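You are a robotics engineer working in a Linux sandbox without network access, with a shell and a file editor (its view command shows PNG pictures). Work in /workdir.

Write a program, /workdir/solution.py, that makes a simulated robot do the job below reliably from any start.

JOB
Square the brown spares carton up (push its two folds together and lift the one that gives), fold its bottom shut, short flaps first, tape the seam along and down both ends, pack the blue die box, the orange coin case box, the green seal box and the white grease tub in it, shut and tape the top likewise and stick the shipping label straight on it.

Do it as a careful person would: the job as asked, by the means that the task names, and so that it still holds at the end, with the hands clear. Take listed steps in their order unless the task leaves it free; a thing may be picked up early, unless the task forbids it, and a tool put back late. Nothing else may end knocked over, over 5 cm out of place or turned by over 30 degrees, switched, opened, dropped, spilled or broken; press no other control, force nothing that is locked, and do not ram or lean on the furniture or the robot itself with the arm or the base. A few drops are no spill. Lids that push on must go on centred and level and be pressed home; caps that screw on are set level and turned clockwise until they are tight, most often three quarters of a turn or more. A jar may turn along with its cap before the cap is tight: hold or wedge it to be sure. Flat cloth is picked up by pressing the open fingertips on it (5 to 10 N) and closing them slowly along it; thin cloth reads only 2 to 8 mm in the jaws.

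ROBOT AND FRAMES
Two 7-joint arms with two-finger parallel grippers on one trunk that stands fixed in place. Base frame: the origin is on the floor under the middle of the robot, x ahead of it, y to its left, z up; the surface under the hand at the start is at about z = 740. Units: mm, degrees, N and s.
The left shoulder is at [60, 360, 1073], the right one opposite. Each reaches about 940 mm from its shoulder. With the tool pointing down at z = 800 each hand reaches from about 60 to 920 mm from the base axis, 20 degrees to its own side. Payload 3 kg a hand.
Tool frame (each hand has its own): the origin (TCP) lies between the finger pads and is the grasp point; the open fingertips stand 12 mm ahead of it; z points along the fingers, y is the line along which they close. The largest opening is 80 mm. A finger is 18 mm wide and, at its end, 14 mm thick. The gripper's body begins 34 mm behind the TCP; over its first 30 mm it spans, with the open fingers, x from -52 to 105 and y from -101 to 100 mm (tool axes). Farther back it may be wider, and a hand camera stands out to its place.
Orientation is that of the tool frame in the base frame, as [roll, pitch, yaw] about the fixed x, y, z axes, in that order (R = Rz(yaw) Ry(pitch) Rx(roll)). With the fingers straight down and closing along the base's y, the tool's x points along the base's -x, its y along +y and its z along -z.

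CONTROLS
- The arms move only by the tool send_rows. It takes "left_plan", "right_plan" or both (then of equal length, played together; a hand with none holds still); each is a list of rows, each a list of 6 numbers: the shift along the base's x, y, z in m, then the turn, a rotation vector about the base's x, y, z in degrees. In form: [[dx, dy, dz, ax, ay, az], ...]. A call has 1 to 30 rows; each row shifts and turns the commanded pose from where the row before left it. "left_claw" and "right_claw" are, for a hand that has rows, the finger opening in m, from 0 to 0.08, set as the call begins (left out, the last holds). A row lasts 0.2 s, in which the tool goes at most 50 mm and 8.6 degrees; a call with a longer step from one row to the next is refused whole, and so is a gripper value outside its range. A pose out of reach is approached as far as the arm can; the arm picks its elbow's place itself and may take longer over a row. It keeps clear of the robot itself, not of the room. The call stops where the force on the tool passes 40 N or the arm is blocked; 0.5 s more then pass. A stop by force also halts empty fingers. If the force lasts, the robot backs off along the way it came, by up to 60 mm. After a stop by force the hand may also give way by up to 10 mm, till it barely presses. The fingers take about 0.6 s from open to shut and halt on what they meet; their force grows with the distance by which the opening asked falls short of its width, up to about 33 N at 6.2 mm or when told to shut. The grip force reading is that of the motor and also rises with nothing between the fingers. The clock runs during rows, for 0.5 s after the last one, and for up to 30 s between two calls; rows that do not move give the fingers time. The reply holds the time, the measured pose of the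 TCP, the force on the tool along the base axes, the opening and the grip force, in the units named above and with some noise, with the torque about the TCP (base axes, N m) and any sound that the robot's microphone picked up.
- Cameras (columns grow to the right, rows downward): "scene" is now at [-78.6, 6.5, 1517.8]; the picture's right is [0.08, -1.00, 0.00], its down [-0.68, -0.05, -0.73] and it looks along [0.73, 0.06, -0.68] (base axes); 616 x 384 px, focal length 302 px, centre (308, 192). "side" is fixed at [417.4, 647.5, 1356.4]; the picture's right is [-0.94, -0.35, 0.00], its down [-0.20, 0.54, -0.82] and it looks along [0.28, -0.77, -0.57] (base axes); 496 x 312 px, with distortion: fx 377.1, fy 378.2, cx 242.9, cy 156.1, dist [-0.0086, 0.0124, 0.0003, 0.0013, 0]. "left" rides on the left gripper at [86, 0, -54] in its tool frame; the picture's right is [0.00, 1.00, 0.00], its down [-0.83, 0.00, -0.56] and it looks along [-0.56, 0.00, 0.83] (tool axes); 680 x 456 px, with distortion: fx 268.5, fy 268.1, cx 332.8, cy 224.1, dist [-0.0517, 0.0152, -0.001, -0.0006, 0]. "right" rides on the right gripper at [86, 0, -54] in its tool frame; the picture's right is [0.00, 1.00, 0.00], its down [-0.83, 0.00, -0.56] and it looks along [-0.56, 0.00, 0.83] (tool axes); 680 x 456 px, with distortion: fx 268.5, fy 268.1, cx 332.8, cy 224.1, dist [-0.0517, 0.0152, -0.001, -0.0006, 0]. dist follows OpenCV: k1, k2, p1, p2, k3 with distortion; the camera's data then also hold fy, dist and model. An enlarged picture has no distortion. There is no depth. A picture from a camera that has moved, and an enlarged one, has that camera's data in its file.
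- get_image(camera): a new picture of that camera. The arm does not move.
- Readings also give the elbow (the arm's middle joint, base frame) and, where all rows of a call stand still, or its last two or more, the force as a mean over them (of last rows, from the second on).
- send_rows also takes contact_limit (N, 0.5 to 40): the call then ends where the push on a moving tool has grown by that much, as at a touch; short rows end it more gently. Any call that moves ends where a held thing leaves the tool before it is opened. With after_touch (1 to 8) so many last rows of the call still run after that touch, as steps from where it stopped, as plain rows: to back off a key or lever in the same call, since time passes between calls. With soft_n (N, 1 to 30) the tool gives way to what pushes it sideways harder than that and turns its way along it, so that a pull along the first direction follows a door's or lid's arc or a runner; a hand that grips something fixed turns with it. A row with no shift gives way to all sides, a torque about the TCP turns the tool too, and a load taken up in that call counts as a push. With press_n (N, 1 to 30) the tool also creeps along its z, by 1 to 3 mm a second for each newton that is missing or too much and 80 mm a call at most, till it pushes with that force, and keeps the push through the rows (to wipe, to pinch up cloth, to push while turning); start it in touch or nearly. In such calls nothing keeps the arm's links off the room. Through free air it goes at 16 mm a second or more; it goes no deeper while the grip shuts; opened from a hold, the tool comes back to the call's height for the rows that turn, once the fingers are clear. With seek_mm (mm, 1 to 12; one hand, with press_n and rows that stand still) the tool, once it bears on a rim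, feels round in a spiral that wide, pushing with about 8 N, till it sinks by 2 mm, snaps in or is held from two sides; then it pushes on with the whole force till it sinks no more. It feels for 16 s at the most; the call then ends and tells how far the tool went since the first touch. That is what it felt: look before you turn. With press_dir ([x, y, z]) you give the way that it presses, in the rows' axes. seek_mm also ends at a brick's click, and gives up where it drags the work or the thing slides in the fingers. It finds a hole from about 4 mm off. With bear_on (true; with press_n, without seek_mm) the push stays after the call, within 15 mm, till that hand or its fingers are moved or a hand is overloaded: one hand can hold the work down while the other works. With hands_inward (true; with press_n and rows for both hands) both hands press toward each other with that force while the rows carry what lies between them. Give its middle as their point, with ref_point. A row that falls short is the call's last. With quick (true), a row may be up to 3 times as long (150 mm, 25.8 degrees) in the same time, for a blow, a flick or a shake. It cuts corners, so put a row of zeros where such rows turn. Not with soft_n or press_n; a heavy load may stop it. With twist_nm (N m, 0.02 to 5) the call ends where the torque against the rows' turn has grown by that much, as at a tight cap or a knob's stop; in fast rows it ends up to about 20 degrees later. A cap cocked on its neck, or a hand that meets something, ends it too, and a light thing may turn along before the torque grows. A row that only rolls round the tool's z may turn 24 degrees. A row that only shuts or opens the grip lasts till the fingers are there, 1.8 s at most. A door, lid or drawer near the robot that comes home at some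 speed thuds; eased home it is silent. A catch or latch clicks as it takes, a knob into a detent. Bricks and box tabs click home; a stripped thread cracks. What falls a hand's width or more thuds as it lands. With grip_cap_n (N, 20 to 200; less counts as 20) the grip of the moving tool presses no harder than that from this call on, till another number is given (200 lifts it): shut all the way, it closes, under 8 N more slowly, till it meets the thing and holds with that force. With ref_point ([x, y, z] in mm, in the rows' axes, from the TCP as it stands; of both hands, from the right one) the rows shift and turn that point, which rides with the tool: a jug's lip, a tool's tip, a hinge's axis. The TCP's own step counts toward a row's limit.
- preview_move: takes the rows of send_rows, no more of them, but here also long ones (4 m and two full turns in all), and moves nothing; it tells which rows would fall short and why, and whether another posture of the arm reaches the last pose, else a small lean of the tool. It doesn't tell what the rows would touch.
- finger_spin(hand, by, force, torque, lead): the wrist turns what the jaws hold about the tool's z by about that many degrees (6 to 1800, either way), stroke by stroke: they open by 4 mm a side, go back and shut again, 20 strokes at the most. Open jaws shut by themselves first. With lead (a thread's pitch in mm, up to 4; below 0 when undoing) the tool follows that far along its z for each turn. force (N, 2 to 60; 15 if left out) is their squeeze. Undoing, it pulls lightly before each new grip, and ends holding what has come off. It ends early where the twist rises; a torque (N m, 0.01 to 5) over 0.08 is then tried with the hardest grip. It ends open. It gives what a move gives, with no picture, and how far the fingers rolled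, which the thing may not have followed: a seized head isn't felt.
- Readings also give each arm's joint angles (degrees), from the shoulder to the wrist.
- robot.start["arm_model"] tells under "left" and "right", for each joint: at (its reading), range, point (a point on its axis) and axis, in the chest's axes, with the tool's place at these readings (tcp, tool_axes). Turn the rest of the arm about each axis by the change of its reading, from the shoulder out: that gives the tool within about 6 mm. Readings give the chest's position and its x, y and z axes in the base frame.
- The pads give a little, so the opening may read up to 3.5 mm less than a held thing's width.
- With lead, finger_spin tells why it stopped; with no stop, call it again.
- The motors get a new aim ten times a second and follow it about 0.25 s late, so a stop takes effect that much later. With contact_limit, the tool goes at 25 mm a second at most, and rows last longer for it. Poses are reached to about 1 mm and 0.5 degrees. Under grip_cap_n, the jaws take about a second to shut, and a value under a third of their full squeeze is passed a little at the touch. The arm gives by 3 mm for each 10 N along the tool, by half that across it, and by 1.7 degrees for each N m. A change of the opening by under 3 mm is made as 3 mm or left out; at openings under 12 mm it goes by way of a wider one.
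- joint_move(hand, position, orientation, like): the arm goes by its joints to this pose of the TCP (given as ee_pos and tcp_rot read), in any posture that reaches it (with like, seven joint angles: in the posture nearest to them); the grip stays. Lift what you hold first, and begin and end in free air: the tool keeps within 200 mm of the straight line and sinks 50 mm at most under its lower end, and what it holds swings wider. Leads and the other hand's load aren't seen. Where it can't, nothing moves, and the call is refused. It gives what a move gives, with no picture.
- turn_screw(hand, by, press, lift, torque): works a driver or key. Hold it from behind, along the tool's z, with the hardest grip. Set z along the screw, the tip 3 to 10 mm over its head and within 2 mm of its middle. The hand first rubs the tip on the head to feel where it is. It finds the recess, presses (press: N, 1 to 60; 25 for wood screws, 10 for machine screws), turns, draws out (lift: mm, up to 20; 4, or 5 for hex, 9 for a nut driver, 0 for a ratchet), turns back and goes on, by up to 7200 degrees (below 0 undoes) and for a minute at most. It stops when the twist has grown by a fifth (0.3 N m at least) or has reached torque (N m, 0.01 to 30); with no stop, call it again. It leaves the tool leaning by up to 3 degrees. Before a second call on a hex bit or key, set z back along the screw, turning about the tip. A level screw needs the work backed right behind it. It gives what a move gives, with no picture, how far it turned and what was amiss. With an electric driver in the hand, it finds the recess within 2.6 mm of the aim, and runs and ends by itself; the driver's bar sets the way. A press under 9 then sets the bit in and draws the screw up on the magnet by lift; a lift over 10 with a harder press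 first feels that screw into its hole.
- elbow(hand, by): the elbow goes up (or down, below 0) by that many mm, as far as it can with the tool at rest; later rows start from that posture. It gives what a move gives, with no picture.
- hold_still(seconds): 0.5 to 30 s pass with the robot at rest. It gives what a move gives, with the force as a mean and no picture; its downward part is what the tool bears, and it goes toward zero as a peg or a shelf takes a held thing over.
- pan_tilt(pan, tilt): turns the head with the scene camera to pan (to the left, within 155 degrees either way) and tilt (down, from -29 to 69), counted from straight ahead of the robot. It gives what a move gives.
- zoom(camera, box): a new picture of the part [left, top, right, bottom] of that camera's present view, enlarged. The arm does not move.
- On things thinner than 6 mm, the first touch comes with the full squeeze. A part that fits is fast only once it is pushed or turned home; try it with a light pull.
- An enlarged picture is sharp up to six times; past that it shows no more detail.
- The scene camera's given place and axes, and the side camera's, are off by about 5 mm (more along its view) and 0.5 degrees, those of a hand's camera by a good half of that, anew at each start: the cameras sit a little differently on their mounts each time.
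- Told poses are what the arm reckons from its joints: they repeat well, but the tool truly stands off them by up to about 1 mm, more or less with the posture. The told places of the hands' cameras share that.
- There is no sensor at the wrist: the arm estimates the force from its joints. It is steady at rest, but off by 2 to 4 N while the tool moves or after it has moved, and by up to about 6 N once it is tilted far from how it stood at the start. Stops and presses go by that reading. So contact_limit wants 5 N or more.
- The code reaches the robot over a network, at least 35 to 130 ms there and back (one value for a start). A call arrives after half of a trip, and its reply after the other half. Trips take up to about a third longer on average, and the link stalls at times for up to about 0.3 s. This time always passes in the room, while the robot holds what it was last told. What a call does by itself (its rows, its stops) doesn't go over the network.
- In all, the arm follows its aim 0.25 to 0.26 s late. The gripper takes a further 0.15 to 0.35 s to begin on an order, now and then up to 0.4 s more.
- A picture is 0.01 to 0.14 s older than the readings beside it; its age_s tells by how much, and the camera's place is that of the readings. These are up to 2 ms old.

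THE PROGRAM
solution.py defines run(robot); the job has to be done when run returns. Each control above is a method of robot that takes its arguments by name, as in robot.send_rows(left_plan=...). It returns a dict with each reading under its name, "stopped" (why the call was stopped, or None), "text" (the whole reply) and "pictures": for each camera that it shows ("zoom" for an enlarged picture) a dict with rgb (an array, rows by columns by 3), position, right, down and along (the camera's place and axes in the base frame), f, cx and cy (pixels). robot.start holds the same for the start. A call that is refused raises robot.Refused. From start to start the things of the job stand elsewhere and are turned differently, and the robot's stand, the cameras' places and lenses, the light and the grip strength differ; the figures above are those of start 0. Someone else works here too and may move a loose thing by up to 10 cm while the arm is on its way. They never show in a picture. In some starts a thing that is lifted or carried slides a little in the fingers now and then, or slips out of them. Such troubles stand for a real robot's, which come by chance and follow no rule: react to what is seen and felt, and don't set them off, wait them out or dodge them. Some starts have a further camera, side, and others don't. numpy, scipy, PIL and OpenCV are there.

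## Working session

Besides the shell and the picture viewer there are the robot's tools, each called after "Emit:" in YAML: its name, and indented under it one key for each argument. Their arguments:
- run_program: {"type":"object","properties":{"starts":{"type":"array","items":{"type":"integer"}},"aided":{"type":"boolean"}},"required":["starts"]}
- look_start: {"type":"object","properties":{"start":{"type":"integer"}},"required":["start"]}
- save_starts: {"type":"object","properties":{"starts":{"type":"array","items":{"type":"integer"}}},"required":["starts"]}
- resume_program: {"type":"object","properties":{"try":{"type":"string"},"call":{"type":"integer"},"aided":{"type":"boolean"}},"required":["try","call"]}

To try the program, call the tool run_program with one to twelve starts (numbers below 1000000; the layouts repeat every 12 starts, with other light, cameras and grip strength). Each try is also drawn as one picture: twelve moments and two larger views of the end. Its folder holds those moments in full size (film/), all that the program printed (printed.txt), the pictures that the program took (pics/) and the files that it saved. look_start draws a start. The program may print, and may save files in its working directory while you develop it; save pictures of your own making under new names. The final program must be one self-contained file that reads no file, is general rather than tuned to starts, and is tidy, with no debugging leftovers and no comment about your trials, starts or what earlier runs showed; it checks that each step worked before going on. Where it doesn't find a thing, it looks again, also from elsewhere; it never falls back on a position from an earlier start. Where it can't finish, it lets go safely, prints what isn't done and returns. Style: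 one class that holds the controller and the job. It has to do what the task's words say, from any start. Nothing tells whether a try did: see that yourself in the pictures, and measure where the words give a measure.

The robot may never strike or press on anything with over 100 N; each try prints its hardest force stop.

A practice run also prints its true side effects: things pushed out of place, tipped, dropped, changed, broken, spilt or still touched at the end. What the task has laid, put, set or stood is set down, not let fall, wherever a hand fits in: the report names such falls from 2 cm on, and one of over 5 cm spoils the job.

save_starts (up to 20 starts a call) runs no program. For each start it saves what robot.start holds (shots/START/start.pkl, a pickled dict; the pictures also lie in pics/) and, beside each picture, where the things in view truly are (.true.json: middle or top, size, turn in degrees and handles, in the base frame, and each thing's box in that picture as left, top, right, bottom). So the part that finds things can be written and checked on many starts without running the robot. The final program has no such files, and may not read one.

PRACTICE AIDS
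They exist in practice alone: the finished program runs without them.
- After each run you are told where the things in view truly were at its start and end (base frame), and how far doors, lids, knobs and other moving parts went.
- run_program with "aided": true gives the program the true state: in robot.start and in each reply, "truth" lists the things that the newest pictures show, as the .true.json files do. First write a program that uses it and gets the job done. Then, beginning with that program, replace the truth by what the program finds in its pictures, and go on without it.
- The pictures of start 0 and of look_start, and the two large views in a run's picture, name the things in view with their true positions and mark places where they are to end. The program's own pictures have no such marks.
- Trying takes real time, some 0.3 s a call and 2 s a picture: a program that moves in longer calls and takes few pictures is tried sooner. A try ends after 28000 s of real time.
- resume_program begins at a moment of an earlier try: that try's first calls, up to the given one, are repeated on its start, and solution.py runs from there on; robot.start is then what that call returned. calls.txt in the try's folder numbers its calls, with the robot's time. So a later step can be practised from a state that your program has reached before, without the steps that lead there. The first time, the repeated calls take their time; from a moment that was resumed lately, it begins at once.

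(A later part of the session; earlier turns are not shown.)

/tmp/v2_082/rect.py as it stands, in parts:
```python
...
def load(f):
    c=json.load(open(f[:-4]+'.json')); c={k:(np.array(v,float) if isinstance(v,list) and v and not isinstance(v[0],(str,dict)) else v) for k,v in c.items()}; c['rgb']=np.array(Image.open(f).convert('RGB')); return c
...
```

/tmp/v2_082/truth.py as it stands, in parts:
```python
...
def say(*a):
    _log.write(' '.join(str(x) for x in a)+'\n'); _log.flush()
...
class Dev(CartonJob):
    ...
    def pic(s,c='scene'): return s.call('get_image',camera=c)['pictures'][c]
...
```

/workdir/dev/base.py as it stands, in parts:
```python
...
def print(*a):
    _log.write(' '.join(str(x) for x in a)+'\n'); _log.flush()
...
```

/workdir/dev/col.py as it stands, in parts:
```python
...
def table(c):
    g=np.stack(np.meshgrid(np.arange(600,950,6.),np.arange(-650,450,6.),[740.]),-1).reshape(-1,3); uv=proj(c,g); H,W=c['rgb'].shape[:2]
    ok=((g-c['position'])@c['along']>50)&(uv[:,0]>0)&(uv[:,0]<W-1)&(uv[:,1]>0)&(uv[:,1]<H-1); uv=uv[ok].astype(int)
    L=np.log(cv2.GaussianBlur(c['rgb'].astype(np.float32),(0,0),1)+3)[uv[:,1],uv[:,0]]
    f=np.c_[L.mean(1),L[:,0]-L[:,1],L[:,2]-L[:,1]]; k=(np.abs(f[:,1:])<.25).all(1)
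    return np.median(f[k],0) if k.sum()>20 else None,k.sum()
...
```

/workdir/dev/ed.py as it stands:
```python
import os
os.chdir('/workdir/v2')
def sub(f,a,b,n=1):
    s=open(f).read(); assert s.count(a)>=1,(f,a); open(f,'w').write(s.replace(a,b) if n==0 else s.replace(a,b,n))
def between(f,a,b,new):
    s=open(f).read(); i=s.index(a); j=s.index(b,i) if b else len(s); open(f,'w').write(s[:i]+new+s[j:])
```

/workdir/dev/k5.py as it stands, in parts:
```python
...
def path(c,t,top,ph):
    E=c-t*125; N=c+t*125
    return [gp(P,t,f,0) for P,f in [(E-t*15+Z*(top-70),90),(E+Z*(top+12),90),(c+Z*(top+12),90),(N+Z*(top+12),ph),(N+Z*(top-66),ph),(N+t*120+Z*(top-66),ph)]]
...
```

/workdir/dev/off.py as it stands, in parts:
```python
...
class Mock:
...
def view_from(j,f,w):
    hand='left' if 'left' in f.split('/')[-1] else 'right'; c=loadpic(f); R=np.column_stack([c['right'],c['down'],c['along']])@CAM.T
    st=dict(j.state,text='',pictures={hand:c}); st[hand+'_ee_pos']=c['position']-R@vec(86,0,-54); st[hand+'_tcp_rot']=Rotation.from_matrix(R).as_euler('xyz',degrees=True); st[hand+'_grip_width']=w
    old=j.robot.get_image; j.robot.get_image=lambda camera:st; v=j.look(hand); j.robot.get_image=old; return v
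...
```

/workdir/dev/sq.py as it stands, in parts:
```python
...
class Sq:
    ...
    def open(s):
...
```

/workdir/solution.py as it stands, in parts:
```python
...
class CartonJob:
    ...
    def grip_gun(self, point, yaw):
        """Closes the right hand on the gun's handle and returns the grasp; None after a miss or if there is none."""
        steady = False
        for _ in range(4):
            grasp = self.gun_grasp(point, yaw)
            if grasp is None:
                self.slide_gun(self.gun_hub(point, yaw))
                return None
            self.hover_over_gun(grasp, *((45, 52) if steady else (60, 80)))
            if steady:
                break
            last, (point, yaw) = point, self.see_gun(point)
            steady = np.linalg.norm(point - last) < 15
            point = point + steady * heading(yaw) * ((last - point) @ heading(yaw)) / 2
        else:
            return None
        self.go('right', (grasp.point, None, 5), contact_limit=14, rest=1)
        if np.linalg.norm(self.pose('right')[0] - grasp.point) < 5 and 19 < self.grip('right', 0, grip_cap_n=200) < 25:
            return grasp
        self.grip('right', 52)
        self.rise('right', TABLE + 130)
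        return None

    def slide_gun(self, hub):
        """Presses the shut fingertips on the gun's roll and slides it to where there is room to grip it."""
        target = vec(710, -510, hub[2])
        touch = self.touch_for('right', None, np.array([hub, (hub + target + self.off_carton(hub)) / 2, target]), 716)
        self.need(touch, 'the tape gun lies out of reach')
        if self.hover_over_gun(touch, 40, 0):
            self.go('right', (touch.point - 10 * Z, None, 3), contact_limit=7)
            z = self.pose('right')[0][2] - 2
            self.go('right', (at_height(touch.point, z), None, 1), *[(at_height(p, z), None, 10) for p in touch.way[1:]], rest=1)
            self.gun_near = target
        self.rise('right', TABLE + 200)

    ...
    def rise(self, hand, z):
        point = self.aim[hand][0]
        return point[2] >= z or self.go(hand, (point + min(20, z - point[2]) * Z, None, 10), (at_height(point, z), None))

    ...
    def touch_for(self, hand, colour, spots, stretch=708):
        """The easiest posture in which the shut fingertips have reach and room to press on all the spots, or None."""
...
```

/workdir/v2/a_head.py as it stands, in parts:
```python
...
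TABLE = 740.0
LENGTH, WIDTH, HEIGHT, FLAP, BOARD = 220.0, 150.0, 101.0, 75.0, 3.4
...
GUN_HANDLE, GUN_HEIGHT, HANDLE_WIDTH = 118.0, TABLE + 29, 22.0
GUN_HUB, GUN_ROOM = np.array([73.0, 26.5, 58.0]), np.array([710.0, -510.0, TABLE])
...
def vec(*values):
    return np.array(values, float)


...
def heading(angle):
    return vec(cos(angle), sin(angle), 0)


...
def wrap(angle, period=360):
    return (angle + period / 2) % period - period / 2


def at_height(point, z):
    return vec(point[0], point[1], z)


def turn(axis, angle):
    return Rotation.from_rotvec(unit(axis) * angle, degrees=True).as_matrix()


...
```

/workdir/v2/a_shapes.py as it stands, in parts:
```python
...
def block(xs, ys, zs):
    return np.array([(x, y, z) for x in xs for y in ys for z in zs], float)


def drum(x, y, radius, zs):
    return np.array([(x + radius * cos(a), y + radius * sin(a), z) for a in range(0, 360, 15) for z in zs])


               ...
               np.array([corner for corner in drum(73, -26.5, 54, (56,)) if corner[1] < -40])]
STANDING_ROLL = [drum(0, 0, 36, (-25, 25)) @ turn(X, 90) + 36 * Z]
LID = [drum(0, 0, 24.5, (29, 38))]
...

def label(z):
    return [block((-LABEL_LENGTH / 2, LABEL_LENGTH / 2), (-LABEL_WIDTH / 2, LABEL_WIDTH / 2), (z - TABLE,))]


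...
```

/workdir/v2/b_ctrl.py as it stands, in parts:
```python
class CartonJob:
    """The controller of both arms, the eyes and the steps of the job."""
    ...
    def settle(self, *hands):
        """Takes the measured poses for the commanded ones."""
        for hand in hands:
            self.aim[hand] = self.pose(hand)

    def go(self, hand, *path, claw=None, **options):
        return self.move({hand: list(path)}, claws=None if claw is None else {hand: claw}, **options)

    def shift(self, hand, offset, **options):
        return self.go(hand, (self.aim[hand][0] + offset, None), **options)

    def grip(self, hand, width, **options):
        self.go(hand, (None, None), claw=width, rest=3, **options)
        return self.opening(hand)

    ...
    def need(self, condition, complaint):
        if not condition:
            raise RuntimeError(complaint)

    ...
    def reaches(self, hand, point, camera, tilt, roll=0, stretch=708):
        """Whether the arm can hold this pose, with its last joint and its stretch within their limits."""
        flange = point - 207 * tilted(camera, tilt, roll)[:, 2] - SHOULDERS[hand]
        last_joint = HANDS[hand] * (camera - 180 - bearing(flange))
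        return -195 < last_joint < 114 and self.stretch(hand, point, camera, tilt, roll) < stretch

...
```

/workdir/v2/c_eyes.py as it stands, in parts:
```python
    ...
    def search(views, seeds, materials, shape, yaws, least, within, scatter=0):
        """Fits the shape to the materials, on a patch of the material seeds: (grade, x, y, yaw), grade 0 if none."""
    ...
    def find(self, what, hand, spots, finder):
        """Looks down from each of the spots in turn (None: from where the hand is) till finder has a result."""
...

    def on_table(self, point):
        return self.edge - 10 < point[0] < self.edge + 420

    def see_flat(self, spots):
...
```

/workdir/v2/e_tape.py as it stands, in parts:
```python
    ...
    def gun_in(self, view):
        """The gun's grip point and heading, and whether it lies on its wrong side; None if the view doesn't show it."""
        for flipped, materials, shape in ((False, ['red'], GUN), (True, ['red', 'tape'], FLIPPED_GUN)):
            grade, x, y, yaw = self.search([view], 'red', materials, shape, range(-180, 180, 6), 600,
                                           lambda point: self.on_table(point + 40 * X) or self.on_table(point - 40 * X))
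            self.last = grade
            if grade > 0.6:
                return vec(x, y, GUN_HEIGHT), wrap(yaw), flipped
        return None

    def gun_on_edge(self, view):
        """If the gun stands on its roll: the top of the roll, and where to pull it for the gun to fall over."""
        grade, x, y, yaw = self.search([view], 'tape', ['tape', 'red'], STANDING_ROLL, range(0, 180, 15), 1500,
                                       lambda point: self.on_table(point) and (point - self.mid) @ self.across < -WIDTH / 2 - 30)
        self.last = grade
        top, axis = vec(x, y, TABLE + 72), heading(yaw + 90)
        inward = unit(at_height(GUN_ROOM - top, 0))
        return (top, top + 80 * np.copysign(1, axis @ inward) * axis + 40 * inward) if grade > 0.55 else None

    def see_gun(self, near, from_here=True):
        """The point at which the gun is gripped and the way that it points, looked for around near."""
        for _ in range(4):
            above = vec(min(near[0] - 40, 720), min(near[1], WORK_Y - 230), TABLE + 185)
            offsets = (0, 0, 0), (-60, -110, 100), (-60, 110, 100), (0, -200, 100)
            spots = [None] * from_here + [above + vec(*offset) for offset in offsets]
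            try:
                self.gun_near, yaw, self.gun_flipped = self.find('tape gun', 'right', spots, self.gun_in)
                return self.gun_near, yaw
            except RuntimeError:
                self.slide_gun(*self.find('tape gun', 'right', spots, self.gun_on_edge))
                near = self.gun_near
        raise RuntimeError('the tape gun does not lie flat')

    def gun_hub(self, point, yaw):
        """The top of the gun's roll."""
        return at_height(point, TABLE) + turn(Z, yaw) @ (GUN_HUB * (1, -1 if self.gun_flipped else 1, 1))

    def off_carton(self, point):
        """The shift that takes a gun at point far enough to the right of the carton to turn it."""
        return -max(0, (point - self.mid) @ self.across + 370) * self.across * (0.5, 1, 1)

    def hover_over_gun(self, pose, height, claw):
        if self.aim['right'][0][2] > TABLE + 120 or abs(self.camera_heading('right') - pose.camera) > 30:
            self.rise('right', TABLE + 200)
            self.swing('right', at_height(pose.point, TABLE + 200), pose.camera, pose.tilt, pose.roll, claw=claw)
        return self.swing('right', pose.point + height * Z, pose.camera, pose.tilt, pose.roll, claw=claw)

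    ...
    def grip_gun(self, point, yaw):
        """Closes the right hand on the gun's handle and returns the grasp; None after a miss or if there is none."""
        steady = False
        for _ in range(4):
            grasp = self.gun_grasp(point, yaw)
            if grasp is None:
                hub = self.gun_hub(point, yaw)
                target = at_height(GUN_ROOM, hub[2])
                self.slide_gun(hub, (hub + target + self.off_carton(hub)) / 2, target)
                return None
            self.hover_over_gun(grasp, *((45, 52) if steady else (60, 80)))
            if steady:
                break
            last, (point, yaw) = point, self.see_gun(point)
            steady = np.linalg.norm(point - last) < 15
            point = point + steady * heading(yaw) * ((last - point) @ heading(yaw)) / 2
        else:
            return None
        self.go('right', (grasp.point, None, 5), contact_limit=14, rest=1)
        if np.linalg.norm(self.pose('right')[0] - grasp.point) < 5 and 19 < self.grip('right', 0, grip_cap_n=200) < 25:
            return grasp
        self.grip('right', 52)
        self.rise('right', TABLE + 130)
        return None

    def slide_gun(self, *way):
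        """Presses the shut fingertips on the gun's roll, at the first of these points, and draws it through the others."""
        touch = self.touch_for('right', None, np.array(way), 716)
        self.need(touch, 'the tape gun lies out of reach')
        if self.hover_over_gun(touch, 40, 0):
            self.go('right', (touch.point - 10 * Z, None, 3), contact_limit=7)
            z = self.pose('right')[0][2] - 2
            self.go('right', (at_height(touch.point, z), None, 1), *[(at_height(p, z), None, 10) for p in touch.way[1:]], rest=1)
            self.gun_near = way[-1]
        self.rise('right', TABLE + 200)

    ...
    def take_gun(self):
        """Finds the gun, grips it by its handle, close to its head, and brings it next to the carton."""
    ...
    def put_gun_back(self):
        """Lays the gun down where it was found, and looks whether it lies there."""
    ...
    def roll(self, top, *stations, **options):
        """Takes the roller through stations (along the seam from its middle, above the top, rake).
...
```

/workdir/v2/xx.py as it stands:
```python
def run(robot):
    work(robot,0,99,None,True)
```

View /tmp/m.png

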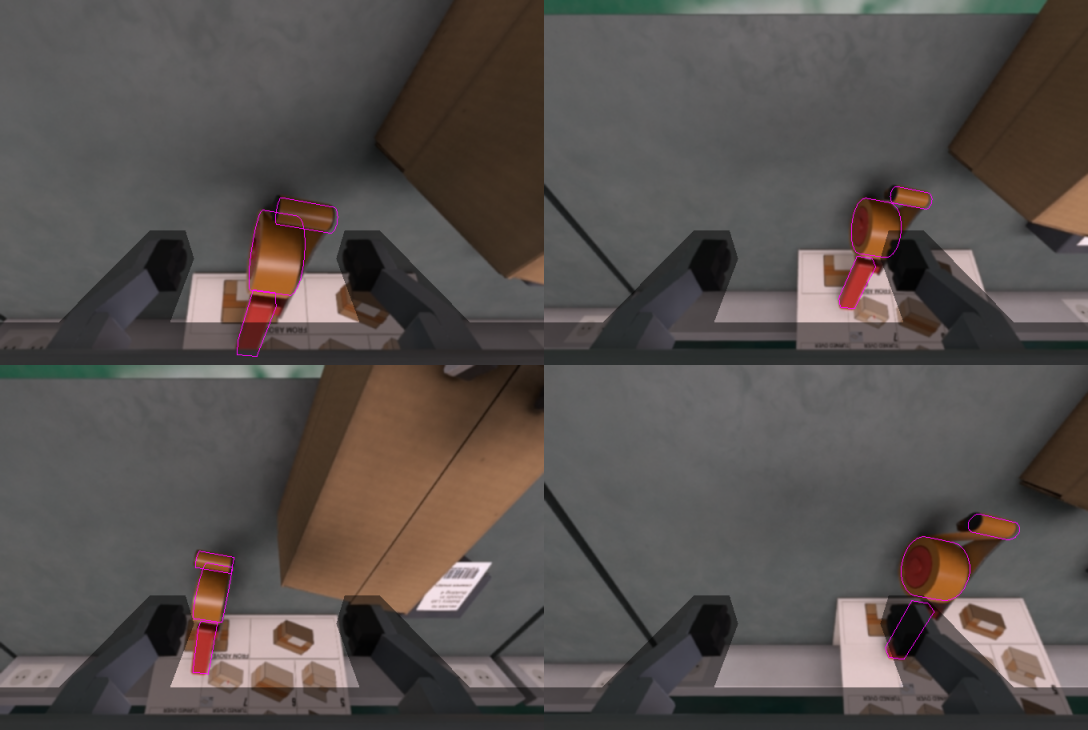

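```bash
cd /workdir; python3 - <<'E'
exec(open('/workdir/dev/ed.py').read())
between('e_tape.py','    def gun_on_edge(','    def see_gun(','''    def gun_on_edge(self, view):
        """If the gun stands on its roll, the two ends of a stroke that pushes it over towards the free part of the table."""
        grade, x, y, yaw = self.search([view], 'tape', ['tape', 'red'], STANDING_ROLL, range(0, 180, 15), 2500,
                                       lambda point: self.on_table(point) and (point - self.mid) @ self.across < -WIDTH / 2 - 30)
        self.last = grade
        top, axis = vec(x, y, TABLE + 92), heading(yaw + 90)
        axis *= np.copysign(1, axis @ (GUN_ROOM - top))
        return (top - 55 * axis, top + 55 * axis) if grade > 0.55 else None

''')
sub('a_shapes.py',"[drum(0, 0, 36, (-25, 25)) @ turn(X, 90) + 36 * Z]","[drum(0, 0, 53, (-25, 25)) @ turn(X, 90) + 55 * Z]")
sub('e_tape.py','''"""Presses the shut fingertips on the gun's roll, at the first of these points, and draws it through the others."""''','''"""Lowers the shut fingertips on or beside the gun's roll, at the first of these points, and draws it through the others."""''')
E
cat > /tmp/oe.py <<'E'
exec(open('/workdir/dev/off.py').read())
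j=CartonJob(Mock(0)); d='/workdir/runs/091_start88'
vars(j).update({k:v for k,v in pickle.load(open(d+'/cp5.pkl','rb')).items() if k not in('n',)})
for n in (272,274,276,278):
    v=view_from(j,f'{d}/pics/{n}_right.png',80)
    r=j.search([v],'tape',['tape','red'],STANDING_ROLL,range(0,180,15),1500,j.on_table); print(np.array(r)*(100,1,1,1))
    w=j.gun_on_edge(v); t=w and j.touch_for('right',None,np.array(w),716); print('   ',w,j.last,t and (t.camera,t.tilt,t.roll))
E
python3 /tmp/oe.py
```

```text
[  53.   880.9 -325.5  -16.1]
    None 0.5302035 None
[  56.8  882.5 -315.5  100.2]
    (array([ 936.7, -305.7,  832. ]), array([ 828.4, -325.2,  832. ])) 0.5677428 (180, -28, 0)
[  49.7  880.5 -336.   164.7]
    None 0.4972453 None
[  66.   868.3 -323.8  107.6]
    (array([ 920.7, -307.2,  832. ]), array([ 815.8, -340.5,  832. ])) 0.6602594 (195, -28, 0)
```

```bash
cd /workdir; python3 - <<'E'
exec(open('/workdir/dev/ed.py').read())
between('e_tape.py','    def gun_on_edge(','    def see_gun(','''    def gun_on_edge(self, view):
        """If the gun stands on its roll, the two ends of a stroke that pushes it over towards the free part of the table."""
        grade, x, y, yaw = max(self.search([view], 'red', ['red', 'tape'], standing_gun(pitch), range(-180, 180, 10), 600,
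                                           lambda point: self.near_table(point, 120)) for pitch in (-20, 8, 36))
        self.last = grade
        top, axis = vec(x, y, TABLE + 92), heading(yaw + 90)
        axis *= np.copysign(1, axis @ (GUN_ROOM - top))
        return (top - 55 * axis, top + 55 * axis) if grade > 0.55 else None

''')
sub('a_shapes.py',"STANDING_ROLL = [drum(0, 0, 53, (-25, 25)) @ turn(X, 90) + 55 * Z]\n","")
sub('a_shapes.py',"def label(z):",'''def standing_gun(pitch):
    """The gun on the rim of its roll, with its nose down by pitch."""
    parts = block((-73 - GUN_HANDLE, -63), (-37, -16), (-16, 16)), drum(0, 0, 53, (-25, 25)), drum(104, -59.5, 12, (-25, 25))
    return [part @ turn(X, 90) @ turn(Y, -pitch) + 55 * Z for part in parts]


def label(z):''')
sub('c_eyes.py',"""    def on_table(self, point):
        return self.edge - 10 < point[0] < self.edge + 420
""","""    def on_table(self, point, margin=0):
        return self.edge - 10 - margin < point[0] < self.edge + 420 + margin
""")
sub('e_tape.py',"self.near_table(point, 120)","self.on_table(point, 120)")
sub('e_tape.py',"self.on_table(point + 40 * X) or self.on_table(point - 40 * X))","self.on_table(point, 40))")
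E
cat > /tmp/oe.py <<'E'
exec(open('/workdir/dev/off.py').read())
j=CartonJob(Mock(0)); d='/workdir/runs/091_start88'
vars(j).update({k:v for k,v in pickle.load(open(d+'/cp5.pkl','rb')).items() if k not in('n',)})
for n in (272,274,276,278):
    v=view_from(j,f'{d}/pics/{n}_right.png',80)
    for p in (-20,8,36): r=j.search([v],'red',['tape','red'],standing_gun(p),range(-180,180,10),600,lambda q:j.on_table(q,120)); print(p,np.array(r)*(100,1,1,1))
    t0=time.time(); w=j.gun_on_edge(v); t=w and j.touch_for('right',None,np.array(w),716); print('   ',w,j.last,t and (t.camera,t.tilt,t.roll),time.time()-t0)
E
python3 /tmp/oe.py
```

```text
-20 [  34.4  904.6 -324.9 -171.8]
8 [0 0 0 0]
36 [  35.9  901.7 -327.     4.4]
    None 0.3588762 None 0.4038372039794922
-20 [0 0 0 0]
8 [  78.4  878.2 -323.   165.8]
36 [0 0 0 0]
    (array([ 891.6, -269.7,  832. ]), array([ 864.7, -376.3,  832. ])) 0.78400815 (195, -15, 0) 0.3657035827636719
-20 [0 0 0 0]
8 [  71.8  876.6 -331.5  166.4]
36 [  69.2 1004.3 -369.9  -18.5]
    (array([ 889.6, -278. ,  832. ]), array([ 863.7, -384.9,  832. ])) 0.7180957 (195, -15, 0) 0.15166234970092773
-20 [0 0 0 0]
8 [0 0 0 0]
36 [  42.5  864.7 -340.1   27.9]
    None 0.42473653 None 0.23225903511047363
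```

```bash
cd /workdir; sed -i 's/top + 55 \* axis) if grade > 0.55/top + 55 * axis) if grade > 0.65/' v2/e_tape.py; python3 - <<'E'
import pickle,base64,sys
exec(open('/workdir/dev/off.py').read())
s=pickle.load(open('/workdir/runs/091_start88/cp5.pkl','rb')); s.pop('n',None)
b=base64.b64encode(pickle.dumps(s)).decode()
open('/workdir/v2/x19.py','w').write(f'''
def run(robot):
    j=Dev(robot); vars(j).update(pickle.loads(base64.b64decode("{b}"))); j.settle('right')
    j.gun_place=vec(718.3,-629,GUN_HEIGHT),10.4; j.gun_near=vec(762,-337,1155)
    try:
        j.take_gun(); j.pic(); say('seam_hold',j.seam_hold is not None); j.put_gun_back()
    except Exception: say(traceback.format_exc()[-700:])
    j.pic()
''')
E
v2/mk x19.py
```

```text
(no output)
```

Emit:
resume_program:
  try: "091_start88"
  call: 229
  aided: true

```text
start 88: the program ran to its end; ended at 582 s after 56 calls; force stops 0; side effects: sp carton back bottom is still touched; sp carton front bottom is still touched; picture: runs/092_start88/film.png
truly, at the start (base frame, mm): brown spares carton middle [740.0, -195.0, 742.0], turned -90.0 degrees; blue die box middle [602.0, -34.0, 760.0], turned -86.0 degrees; brown spares carton inside top [695.0, -195.0, 818.0], turned -90.0 degrees; orange coin case box middle [739.0, 206.0, 757.0], turned -27.0 degrees; green seal box middle [602.0, 131.0, 752.0], turned 76.0 degrees; white grease tub middle [848.0, -49.0, 759.0], turned -10.0 degrees; shipping label middle [845.0, 90.0, 815.0], turned -90.0 degrees; brown spares carton back bottom flap middle [651.0, -345.0, 751.0], turned to 0.0 degrees (shut 90.0, open 0.0); brown spares carton front bottom flap middle [651.0, -195.0, 742.0], turned to 0.0 degrees (shut 90.0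, open 0.0); brown spares carton right bottom flap middle [655.0, -380.0, 744.0], turned to -0.0 degrees (shut 90.0, open 0.0); brown spares carton left bottom flap middle [655.0, -160.0, 748.0], turned to 0.0 degrees (shut 90.0, open 0.0); brown spares carton back wall middle [740.0, -345.0, 751.0], turned to 178.0 degrees (shut 90.0, open 0.0); label feeder middle [871.0, 90.0, 777.0], turned -90.0 degrees; brown spares carton right wall middle [740.0, -380.0, 744.0], turned to 2.0 degrees (shut 90.0, open 0.0); brown spares carton left wall middle [740.0, -160.0, 748.0], turned to 2.0 degrees (shut 90.0, open 0.0); brown spares carton back top flap middle [829.0, -345.0, 751.0], turned to 0.0 degrees (shut 90.0, open 0.0)
truly, at the end (base frame, mm): brown spares carton middle [632.0, -186.0, 867.0], turned -15.0 degrees; blue die box middle [610.0, 399.0, 760.0], turned -14.0 degrees; brown spares carton inside top [651.0, -111.0, 911.0], turned -15.0 degrees; orange coin case box middle [632.0, 319.0, 757.0], turned -104.0 degrees; green seal box middle [631.0, 559.0, 752.0], turned 76.0 degrees; white grease tub middle [632.0, 480.0, 759.0], turned 155.0 degrees; shipping label middle [845.0, 90.0, 815.0], turned -90.0 degrees; brown spares carton left bottom flap middle [582.0, -95.0, 913.0], turned to 89.6 degrees (shut 90.0, open 0.0); brown spares carton left wall middle [546.0, -84.0, 866.0], turned to 87.4 degrees (shut 90.0, open 0.0); brown spares carton front bottom flap middle [641.0, -149.0, 920.0], turned to 85.7 degrees (shut 90.0, open 0.0); brown spares carton back bottom flap middle [667.0, -76.0, 920.0], turned to 86.4 degrees (shut 90.0, open 0.0); brown spares carton back wall middle [677.0, -39.0, 867.0], turned to 92.6 degrees (shut 90.0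, open 0.0); brown spares carton left top flap middle [546.0, -84.0, 781.0], turned to 0.0 degrees (shut 90.0, open 0.0); brown spares carton right bottom flap middle [726.0, -129.0, 912.0], turned to 92.7 degrees (shut 90.0, open 0.0); brown spares carton front top flap middle [632.0, -184.0, 778.0], turned to 2.0 degrees (shut 90.0, open 0.0); brown spares carton back top flap middle [677.0, -39.0, 778.0], turned to 0.0 degrees (shut 90.0, open 0.0)
truly, parts that move: brown spares carton back bottom flap turns from 90 (shut) to 0 (open) degrees: 0 at the start, 0 to 90.2 on the way, 86.4 at the end; brown spares carton front bottom flap turns from 90 (shut) to 0 (open) degrees: 0 at the start, 0 to 90.2 on the way, 85.7 at the end; brown spares carton right bottom flap turns from 90 (shut) to 0 (open) degrees: -0 at the start, -0 to 158.1 on the way, 92.7 at the end; brown spares carton left bottom flap turns from 90 (shut) to 0 (open) degrees: 0 at the start, 0 to 149.7 on the way, 89.6 at the end; brown spares carton back wall turns from 90 (shut) to 0 (open) degrees: 178 at the start, 46.4 to 178 on the way, 92.6 at the end; brown spares carton right wall turns from 90 (shut) to 0 (open) degrees: 2 at the start, 2 to 133.6 on the way, 87.4 at the end; brown spares carton left wall turns from 90 (shut) to 0 (open) degrees: 2 at the start, 2 to 133.6 on the way, 87.4 at the end; brown spares carton back top flap turns from 90 (shut) to 0 (open) degrees: 0 at the start, -0.9 to 1.3 on the way, 0 at the end
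```

```bash
cd /workdir; cut -c1-150 runs/092_start88/log.txt
```

```text
#2 506s swing r[ 720 -340  925] w80 
#4 508s swing r[ 660 -450 1025] w80 
#6 510s swing r[ 660 -230 1025] w80 
#8 513s swing r[ 720 -541 1025] w80 
#10 516s swing r[ 720 -340  925] w80 
#12 518s swing r[ 660 -450 1025] w80 
#14 521s swing r[ 896 -268  940] w0 
#15 522s swing r[ 897 -268  886] w0 
#16 526s slide_gun r[ 896 -268  837] w0 
#17 529s slide_gun r[ 869 -375  836] w0 
#18 531s rise r[ 869 -375  941] w0 
#19 532s swing r[ 719 -376  926] w80 
#21 534s swing r[ 659 -486 1026] w80 
#23 537s swing r[ 659 -266 1026] w80 
#25 539s swing r[ 719 -577 1026] w80 
#27 542s swing r[ 719 -376  926] w80 
#29 544s swing r[ 659 -486 1026] w80 
#31 546s swing r[ 659 -266 1026] w80 
#33 549s swing r[ 720 -577 1026] w80 
#35 552s swing r[ 841 -370  941] w0 
#36 553s swing r[ 841 -370  884] w0 
#37 557s slide_gun r[ 841 -370  836] w0 
#38 560s slide_gun r[ 851 -480  835] w0 
#39 562s rise r[ 851 -480  940] w0 
#40 565s swing r[ 720 -481  926] w80 
#42 567s swing r[ 660 -590 1026] w80 
#44 569s swing r[ 660 -370 1027] w80 
#46 572s swing r[ 719 -681 1026] e[-0.7 -2.1  1.3] w80 
#48 574s swing r[ 719 -481  926] e[-0.6 -2.   1.1] w80 
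#50 576s swing r[ 660 -591 1027] w80 
#52 578s swing r[ 660 -371 1026] w80 
#54 582s swing r[ 720 -682 1026] e[-0.5 -2.5  0.9] w80 
j.take_gun(); j.pic(); say('seam_hold',j.seam_hold is not None); j.put_gun_back()
    ~~~~~~~~~~^^
  File "solution.py", line 1011, in take_gun
    point, yaw = self.see_gun(self.gun_near, False)
                 ~~~~~~~~~~~~^^^^^^^^^^^^^^^^^^^^^^
  File "solution.py", line 1871, in see_gun
    p,y=super().see_gun(*a); t=s.fresh('red tape gun')
        ~~~~~~~~~~~~~~~^^^^
  File "solution.py", line 937, in see_gun
    self.slide_gun(*self.find('tape gun', 'right', spots, self.gun_on_edge))
                    ~~~~~~~~~^^^^^^^^^^^^^^^^^^^^^^^^^^^^^^^^^^^^^^^^^^^^^^
  File "solution.py", line 553, in find
    raise RuntimeError(f'cannot find the {what}')
RuntimeError: cannot find the tape gun
```

View /workdir/runs/092_start88/film.png

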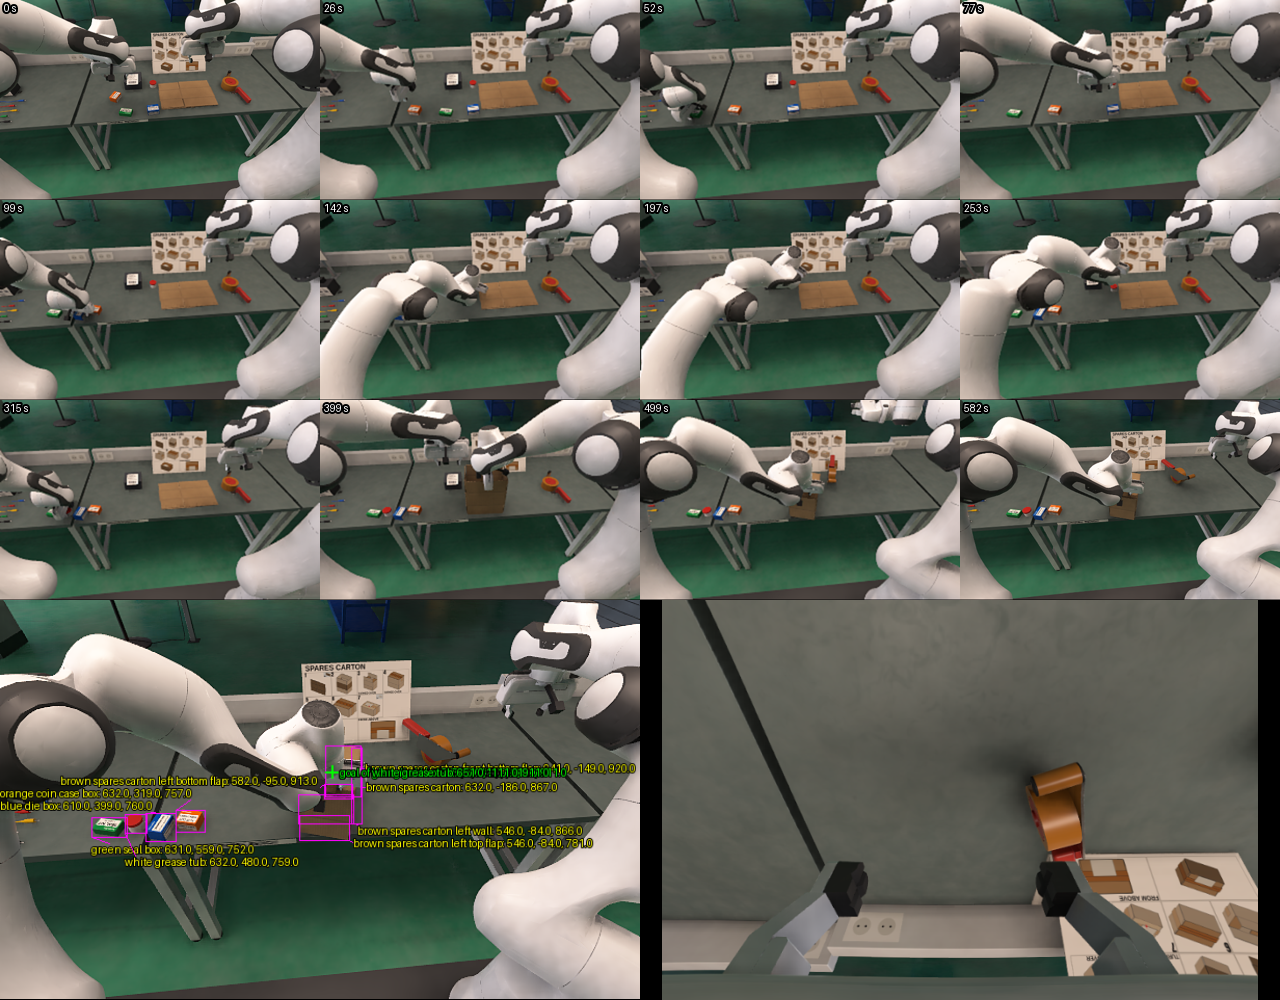

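```bash
cd /workdir; ls runs/092_start88/pics | grep png | tr '\n' ' '; python3 - <<'E'
from PIL import Image, ImageDraw
import os,glob
if os.path.exists('/tmp/m.png'): os.remove('/tmp/m.png')
fs=sorted(glob.glob('/workdir/runs/092_start88/pics/*_right.png'))
fs=[f for f in fs if int(os.path.basename(f)[:3])>0][-16:]
fs=[fs[i] for i in (0,1,2,3,8,9,10,11)]
im=Image.new('RGB',(1600,540))
for i,f in enumerate(fs):
    a=Image.open(f).crop((100,130,580,456)).resize((400,270)); ImageDraw.Draw(a).text((3,3),os.path.basename(f),fill=(255,255,0)); im.paste(a,(400*(i%4),270*(i//4)))
im.save('/tmp/m.png')
E
```

```text
274_right.png 276_right.png 278_right.png 280_right.png 282_right.png 284_right.png 292_right.png 294_right.png 296_right.png 298_right.png 300_right.png 302_right.png 304_right.png 306_right.png 314_right.png 316_right.png 318_right.png 320_right.png 322_right.png 324_right.png 326_right.png 328_right.png 329_scene.png 
```

View /tmp/m.png

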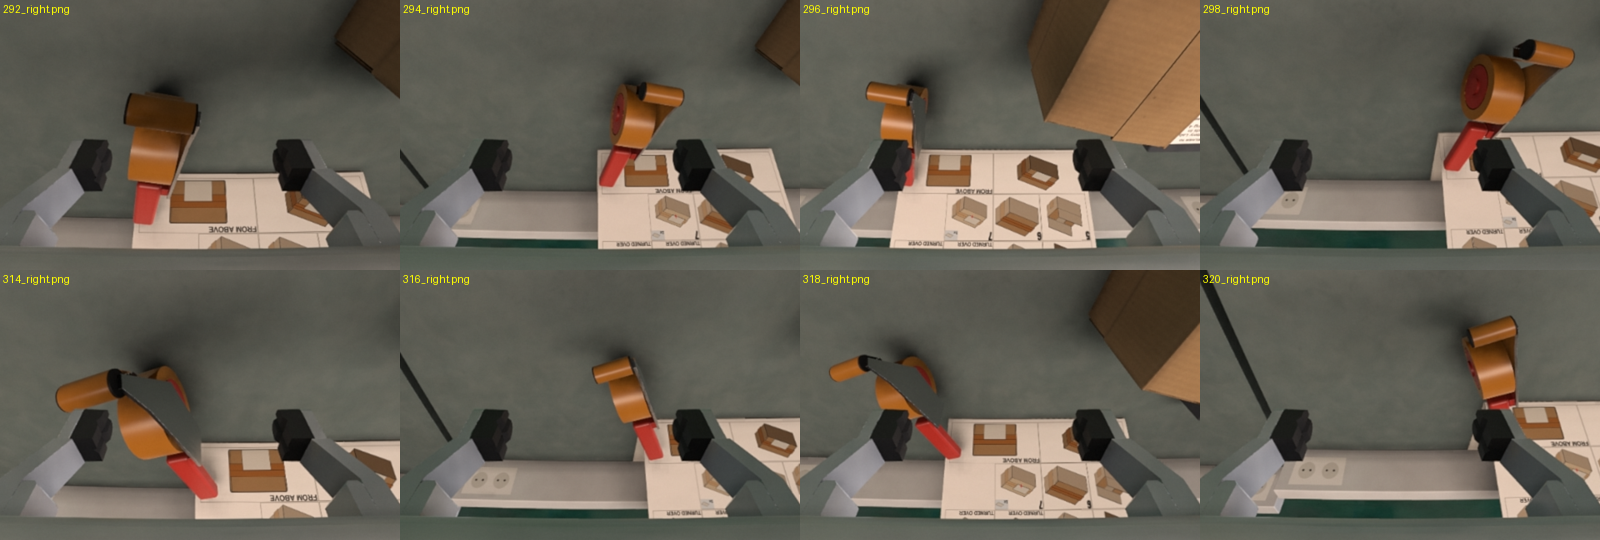

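```bash
cd /workdir; python3 - <<'E'
exec(open('/workdir/dev/ed.py').read())
between('e_tape.py','    def gun_on_edge(','    def see_gun(','''    def gun_on_edge(self, view):
        """A point near the top of the roll and the gun's heading, if the view shows the gun standing on its roll."""
        grade, x, y, yaw = max(self.search([view], 'red', ['red', 'tape'], standing_gun(pitch), range(-180, 180, 10), 600,
                                           lambda point: self.on_table(point, 120)) for pitch in (-20, -6, 8, 22, 36))
        self.last = grade
        return (vec(x, y, TABLE + 88), wrap(yaw)) if grade > 0.65 else None

    def tip_gun(self, point, yaw):
        """Takes a gun that stands on its roll to the free part of the table, and leans it over onto its plate."""
        poses = [SimpleNamespace(point=point, camera=yaw + turned, tilt=tilt, roll=0)
                 for tilt in (0, 12, -12, 24, -24) for turned in (180, 540, 0, 360)
                 if self.reaches('right', point, yaw + turned, tilt, stretch=716)]
        self.need(poses, 'the tape gun stands out of reach')
        self.hover_over_gun(poses[0], 60, 80)
        self.go('right', (point, None, 5), contact_limit=10, rest=1)
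        if self.grip('right', 0, grip_cap_n=200) > 40:
            point, rotation = self.aim['right']
            self.gun_near = at_height(GUN_ROOM, point[2] + 3)
            foot = at_height(self.gun_near, TABLE + 3) + 28 * heading(yaw - 90)
            leans = [turn(heading(yaw), angle) for angle in (0, 16, 32, 48)]
            self.go('right', (point + 5 * Z + self.off_carton(point) / 2, None),
                    *[(foot + lean @ (self.gun_near - foot), lean @ rotation) for lean in leans], step=15, spin=4, rest=1)
        self.grip('right', 80)
        self.shift('right', -70 * self.aim['right'][1][:, 2], step=10)
        self.rise('right', TABLE + 200)

''')
sub('e_tape.py',"self.slide_gun(*self.find('tape gun', 'right', spots, self.gun_on_edge))","self.tip_gun(*self.find('tape gun', 'right', spots, self.gun_on_edge))")
sub('e_tape.py',"""                hub = self.gun_hub(point, yaw)
                target = at_height(GUN_ROOM, hub[2])
                self.slide_gun(hub, (hub + target + self.off_carton(hub)) / 2, target)
""","""                self.slide_gun(self.gun_hub(point, yaw))
""")
between('e_tape.py','    def slide_gun(',"        self.need(touch, 'the tape gun lies",'''    def slide_gun(self, hub):
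        """Presses the shut fingertips on the gun's roll and slides it to where there is room to grip it."""
        target = at_height(GUN_ROOM, hub[2])
        touch = self.touch_for('right', None, np.array([hub, (hub + target + self.off_carton(hub)) / 2, target]), 716)
''')
sub('e_tape.py',"            self.gun_near = way[-1]\n","            self.gun_near = target\n")
E
cat > /tmp/oe.py <<'E'
exec(open('/workdir/dev/off.py').read())
j=CartonJob(Mock(0)); d='/workdir/runs/091_start88'
vars(j).update({k:v for k,v in pickle.load(open(d+'/cp5.pkl','rb')).items() if k not in('n',)})
for n in (274,276,278,280,292,294,296,298,314,316,318,320):
    v=view_from(j,f'/workdir/runs/092_start88/pics/{n}_right.png',80)
    print(n,[(p,(np.array(j.search([v],'red',['tape','red'],standing_gun(p),range(-180,180,10),600,lambda q:j.on_table(q,120)))*(100,1,1,1)).round().astype(int).tolist()) for p in (-20,-6,8,22,36)])
E
python3 /tmp/oe.py; v2/mk x19.py
```

```text
274 [(-20, [0, 0, 0, 0]), (-6, [0, 0, 0, 0]), (8, [0, 0, 0, 0]), (22, [59, 887, -334, -4]), (36, [38, 905, -328, 4])]
276 [(-20, [0, 0, 0, 0]), (-6, [64, 879, -331, -181]), (8, [77, 878, -323, 166]), (22, [54, 890, -332, 0]), (36, [0, 0, 0, 0])]
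278 [(-20, [0, 0, 0, 0]), (-6, [0, 0, 0, 0]), (8, [73, 876, -331, 166]), (22, [62, 905, -340, 168]), (36, [70, 1005, -370, -18])]
280 [(-20, [50, 874, -339, -164]), (-6, [0, 0, 0, 0]), (8, [0, 0, 0, 0]), (22, [0, 0, 0, 0]), (36, [0, 0, 0, 0])]
292 [(-20, [0, 0, 0, 0]), (-6, [61, 850, -422, 168]), (8, [0, 0, 0, 0]), (22, [56, 884, -428, -12]), (36, [0, 0, 0, 0])]
294 [(-20, [54, 853, -423, -178]), (-6, [71, 844, -417, -189]), (8, [0, 0, 0, 0]), (22, [60, 885, -424, -5]), (36, [67, 838, -422, 1])]
296 [(-20, [0, 0, 0, 0]), (-6, [0, 0, 0, 0]), (8, [0, 0, 0, 0]), (22, [0, 0, 0, 0]), (36, [0, 0, 0, 0])]
298 [(-20, [68, 847, -424, -175]), (-6, [72, 844, -416, 170]), (8, [60, 859, -416, 159]), (22, [0, 0, 0, 0]), (36, [64, 851, -426, 10])]
314 [(-20, [0, 0, 0, 0]), (-6, [0, 0, 0, 0]), (8, [0, 0, 0, 0]), (22, [0, 0, 0, 0]), (36, [0, 0, 0, 0])]
316 [(-20, [0, 0, 0, 0]), (-6, [63, 853, -526, -160]), (8, [0, 0, 0, 0]), (22, [53, 891, -515, 18]), (36, [0, 0, 0, 0])]
318 [(-20, [0, 0, 0, 0]), (-6, [0, 0, 0, 0]), (8, [0, 0, 0, 0]), (22, [0, 0, 0, 0]), (36, [0, 0, 0, 0])]
320 [(-20, [53, 846, -529, -148]), (-6, [0, 0, 0, 0]), (8, [0, 0, 0, 0]), (22, [0, 0, 0, 0]), (36, [0, 0, 0, 0])]
```

Emit:
resume_program:
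  try: "091_start88"
  call: 229
  aided: true

```text
start 88: the program ran to its end; ended at 584 s after 43 calls; force stops 0; side effects: sp carton back bottom is still touched; sp carton front bottom is still touched; picture: runs/093_start88/film.png
truly, at the start (base frame, mm): brown spares carton middle [740.0, -195.0, 742.0], turned -90.0 degrees; blue die box middle [602.0, -34.0, 760.0], turned -86.0 degrees; brown spares carton inside top [695.0, -195.0, 818.0], turned -90.0 degrees; orange coin case box middle [739.0, 206.0, 757.0], turned -27.0 degrees; green seal box middle [602.0, 131.0, 752.0], turned 76.0 degrees; white grease tub middle [848.0, -49.0, 759.0], turned -10.0 degrees; shipping label middle [845.0, 90.0, 815.0], turned -90.0 degrees; brown spares carton back bottom flap middle [651.0, -345.0, 751.0], turned to 0.0 degrees (shut 90.0, open 0.0); brown spares carton front bottom flap middle [651.0, -195.0, 742.0], turned to 0.0 degrees (shut 90.0, open 0.0); brown spares carton right bottom flap middle [655.0, -380.0, 744.0], turned to -0.0 degrees (shut 90.0, open 0.0); brown spares carton left bottom flap middle [655.0, -160.0, 748.0], turned to 0.0 degrees (shut 90.0, open 0.0); brown spares carton back wall middle [740.0, -345.0, 751.0], turned to 178.0 degrees (shut 90.0, open 0.0); label feeder middle [871.0, 90.0, 777.0], turned -90.0 degrees; brown spares carton right wall middle [740.0, -380.0, 744.0], turned to 2.0 degrees (shut 90.0, open 0.0); brown spares carton left wall middle [740.0, -160.0, 748.0], turned to 2.0 degrees (shut 90.0, open 0.0); brown spares carton back top flap middle [829.0, -345.0, 751.0], turned to 0.0 degrees (shut 90.0, open 0.0)
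truly, at the end (base frame, mm): brown spares carton middle [631.0, -186.0, 867.0], turned -15.0 degrees; blue die box middle [610.0, 399.0, 760.0], turned -14.0 degrees; brown spares carton inside top [651.0, -112.0, 911.0], turned -15.0 degrees; orange coin case box middle [632.0, 319.0, 757.0], turned -104.0 degrees; green seal box middle [631.0, 559.0, 752.0], turned 76.0 degrees; white grease tub middle [632.0, 480.0, 759.0], turned 155.0 degrees; shipping label middle [845.0, 90.0, 815.0], turned -90.0 degrees; brown spares carton left bottom flap middle [582.0, -96.0, 913.0], turned to 89.6 degrees (shut 90.0, open 0.0); brown spares carton left wall middle [546.0, -84.0, 866.0], turned to 87.4 degrees (shut 90.0, open 0.0); brown spares carton front bottom flap middle [641.0, -150.0, 922.0], turned to 82.5 degrees (shut 90.0, open 0.0); brown spares carton back bottom flap middle [667.0, -76.0, 922.0], turned to 83.6 degrees (shut 90.0, open 0.0); brown spares carton back wall middle [677.0, -39.0, 867.0], turned to 92.6 degrees (shut 90.0, open 0.0); brown spares carton left top flap middle [546.0, -84.0, 781.0], turned to 0.0 degrees (shut 90.0, open 0.0); brown spares carton right bottom flap middle [726.0, -130.0, 912.0], turned to 92.7 degrees (shut 90.0, open 0.0); red tape gun middle [747.0, -606.0, 769.0], turned 11.0 degrees; brown spares carton front top flap middle [632.0, -185.0, 778.0], turned to 2.4 degrees (shut 90.0, open 0.0)
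truly, parts that move: brown spares carton back bottom flap turns from 90 (shut) to 0 (open) degrees: 0 at the start, 0 to 86.7 on the way, 83.6 at the end; brown spares carton front bottom flap turns from 90 (shut) to 0 (open) degrees: 0 at the start, 0 to 86.1 on the way, 82.5 at the end; brown spares carton right bottom flap turns from 90 (shut) to 0 (open) degrees: -0 at the start, -0 to 92.7 on the way, 92.7 at the end; brown spares carton left bottom flap turns from 90 (shut) to 0 (open) degrees: 0 at the start, 0 to 89.8 on the way, 89.6 at the end; brown spares carton back wall turns from 90 (shut) to 0 (open) degrees: 178 at the start, 92.6 to 178 on the way, 92.6 at the end; brown spares carton right wall turns from 90 (shut) to 0 (open) degrees: 2 at the start, 2 to 2 on the way, 2 at the end; brown spares carton left wall turns from 90 (shut) to 0 (open) degrees: 2 at the start, 2 to 87.4 on the way, 87.4 at the end; brown spares carton back top flap turns from 90 (shut) to 0 (open) degrees: 0 at the start, -0.9 to 0 on the way, -0 at the end
```

```bash
cd /workdir; cut -c1-130 runs/093_start88/log.txt
```

```text
#2 506s swing r[ 720 -340  925] w80 
#4 508s swing r[ 660 -450 1024] w80 
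#6 510s swing r[ 660 -230 1025] w80 
#8 513s swing r[ 720 -541 1025] w80 
#10 516s swing r[ 720 -340  925] w80 
#12 518s swing r[ 660 -451 1025] w80 
#14 524s swing r[ 876 -325  940] w80 
#15 525s swing r[ 876 -325  889] e[-0.9 -2.   1.2] w80 
#16 528s tip_gun r[ 876 -324  829] w80 
#17 530s tip_gun r[ 876 -324  829] w54 
#19 538s tip_gun r[ 727 -439  824] F[ 1 -1 -4] w54 
#20 540s tip_gun r[ 727 -439  824] w80 
#21 542s tip_gun r[ 726 -385  869] w80 
#22 543s rise r[ 726 -386  940] w80 
#23 549s swing r[ 668 -511  926] w80 
  gun [ 799.9 -398.3] -173.1 g0.90 err [-3.3  2.8] 1.9
#25 550s rise r[ 668 -510  941] e[-2.2 -0.5  1. ] w80 
#26 556s swing r[ 798 -398  941] w80 
#27 558s swing r[ 797 -398  830] e[-2.7  0.8  0.5] w80 
  gun [ 806.7 -400. ] -174.9 g0.95 err [3.5 1.1] 0.1
#29 559s swing r[ 801 -400  814] e[-2.2  0.7  0.5] w52 
#30 562s grip_gun r[ 801 -400  770] e[-2.7  0.8  1.2] w52 
#31 563s grip_gun r[ 800 -399  770] e[-2.9  0.9  1.3] w22 
#32 566s take_gun r[ 784 -526  799] F[-1  0 -4] w22 
#33 571s swing r[ 733 -480  810] e[-2.4  0.5  0.6] F[ 1  1 -5] w22 
seam_hold True
#35 573s level_gun r[ 638 -449 1040] F[ 1  0 -4] w22 
  in hand -0.1 [0.  0.  0.6] true 0.0 [ 2.3 -0.4  1.1]
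#37 576s lay_gun r[ 717 -629  826] w22 
#38 579s lower r[ 717 -629  770] F[ 1  0 -4] w22 
#39 581s release r[ 717 -629  770] w52 
#40 582s lay_gun r[ 718 -629  824] w52 
#41 584s swing r[ 678 -629  925] w80 
  gun [ 713.6 -629.5] 11.0 g0.92 err [-2.3  0.4] 0.0
```

```bash
cd /workdir; sed -i 's/for pitch in (-20, -6, 8, 22, 36))/for pitch in (-20, -6, 8))/' v2/e_tape.py; python3 dev/dry.py 2>&1 | tail -3; v2/final; cp solution.py /tmp/final_094.py; grep -n "self.last\|say(" solution.py | head
```

```text
fold the top shut 137
tape the top 177
stick the label on 196
 1810 12283 98110 ../solution.py
```

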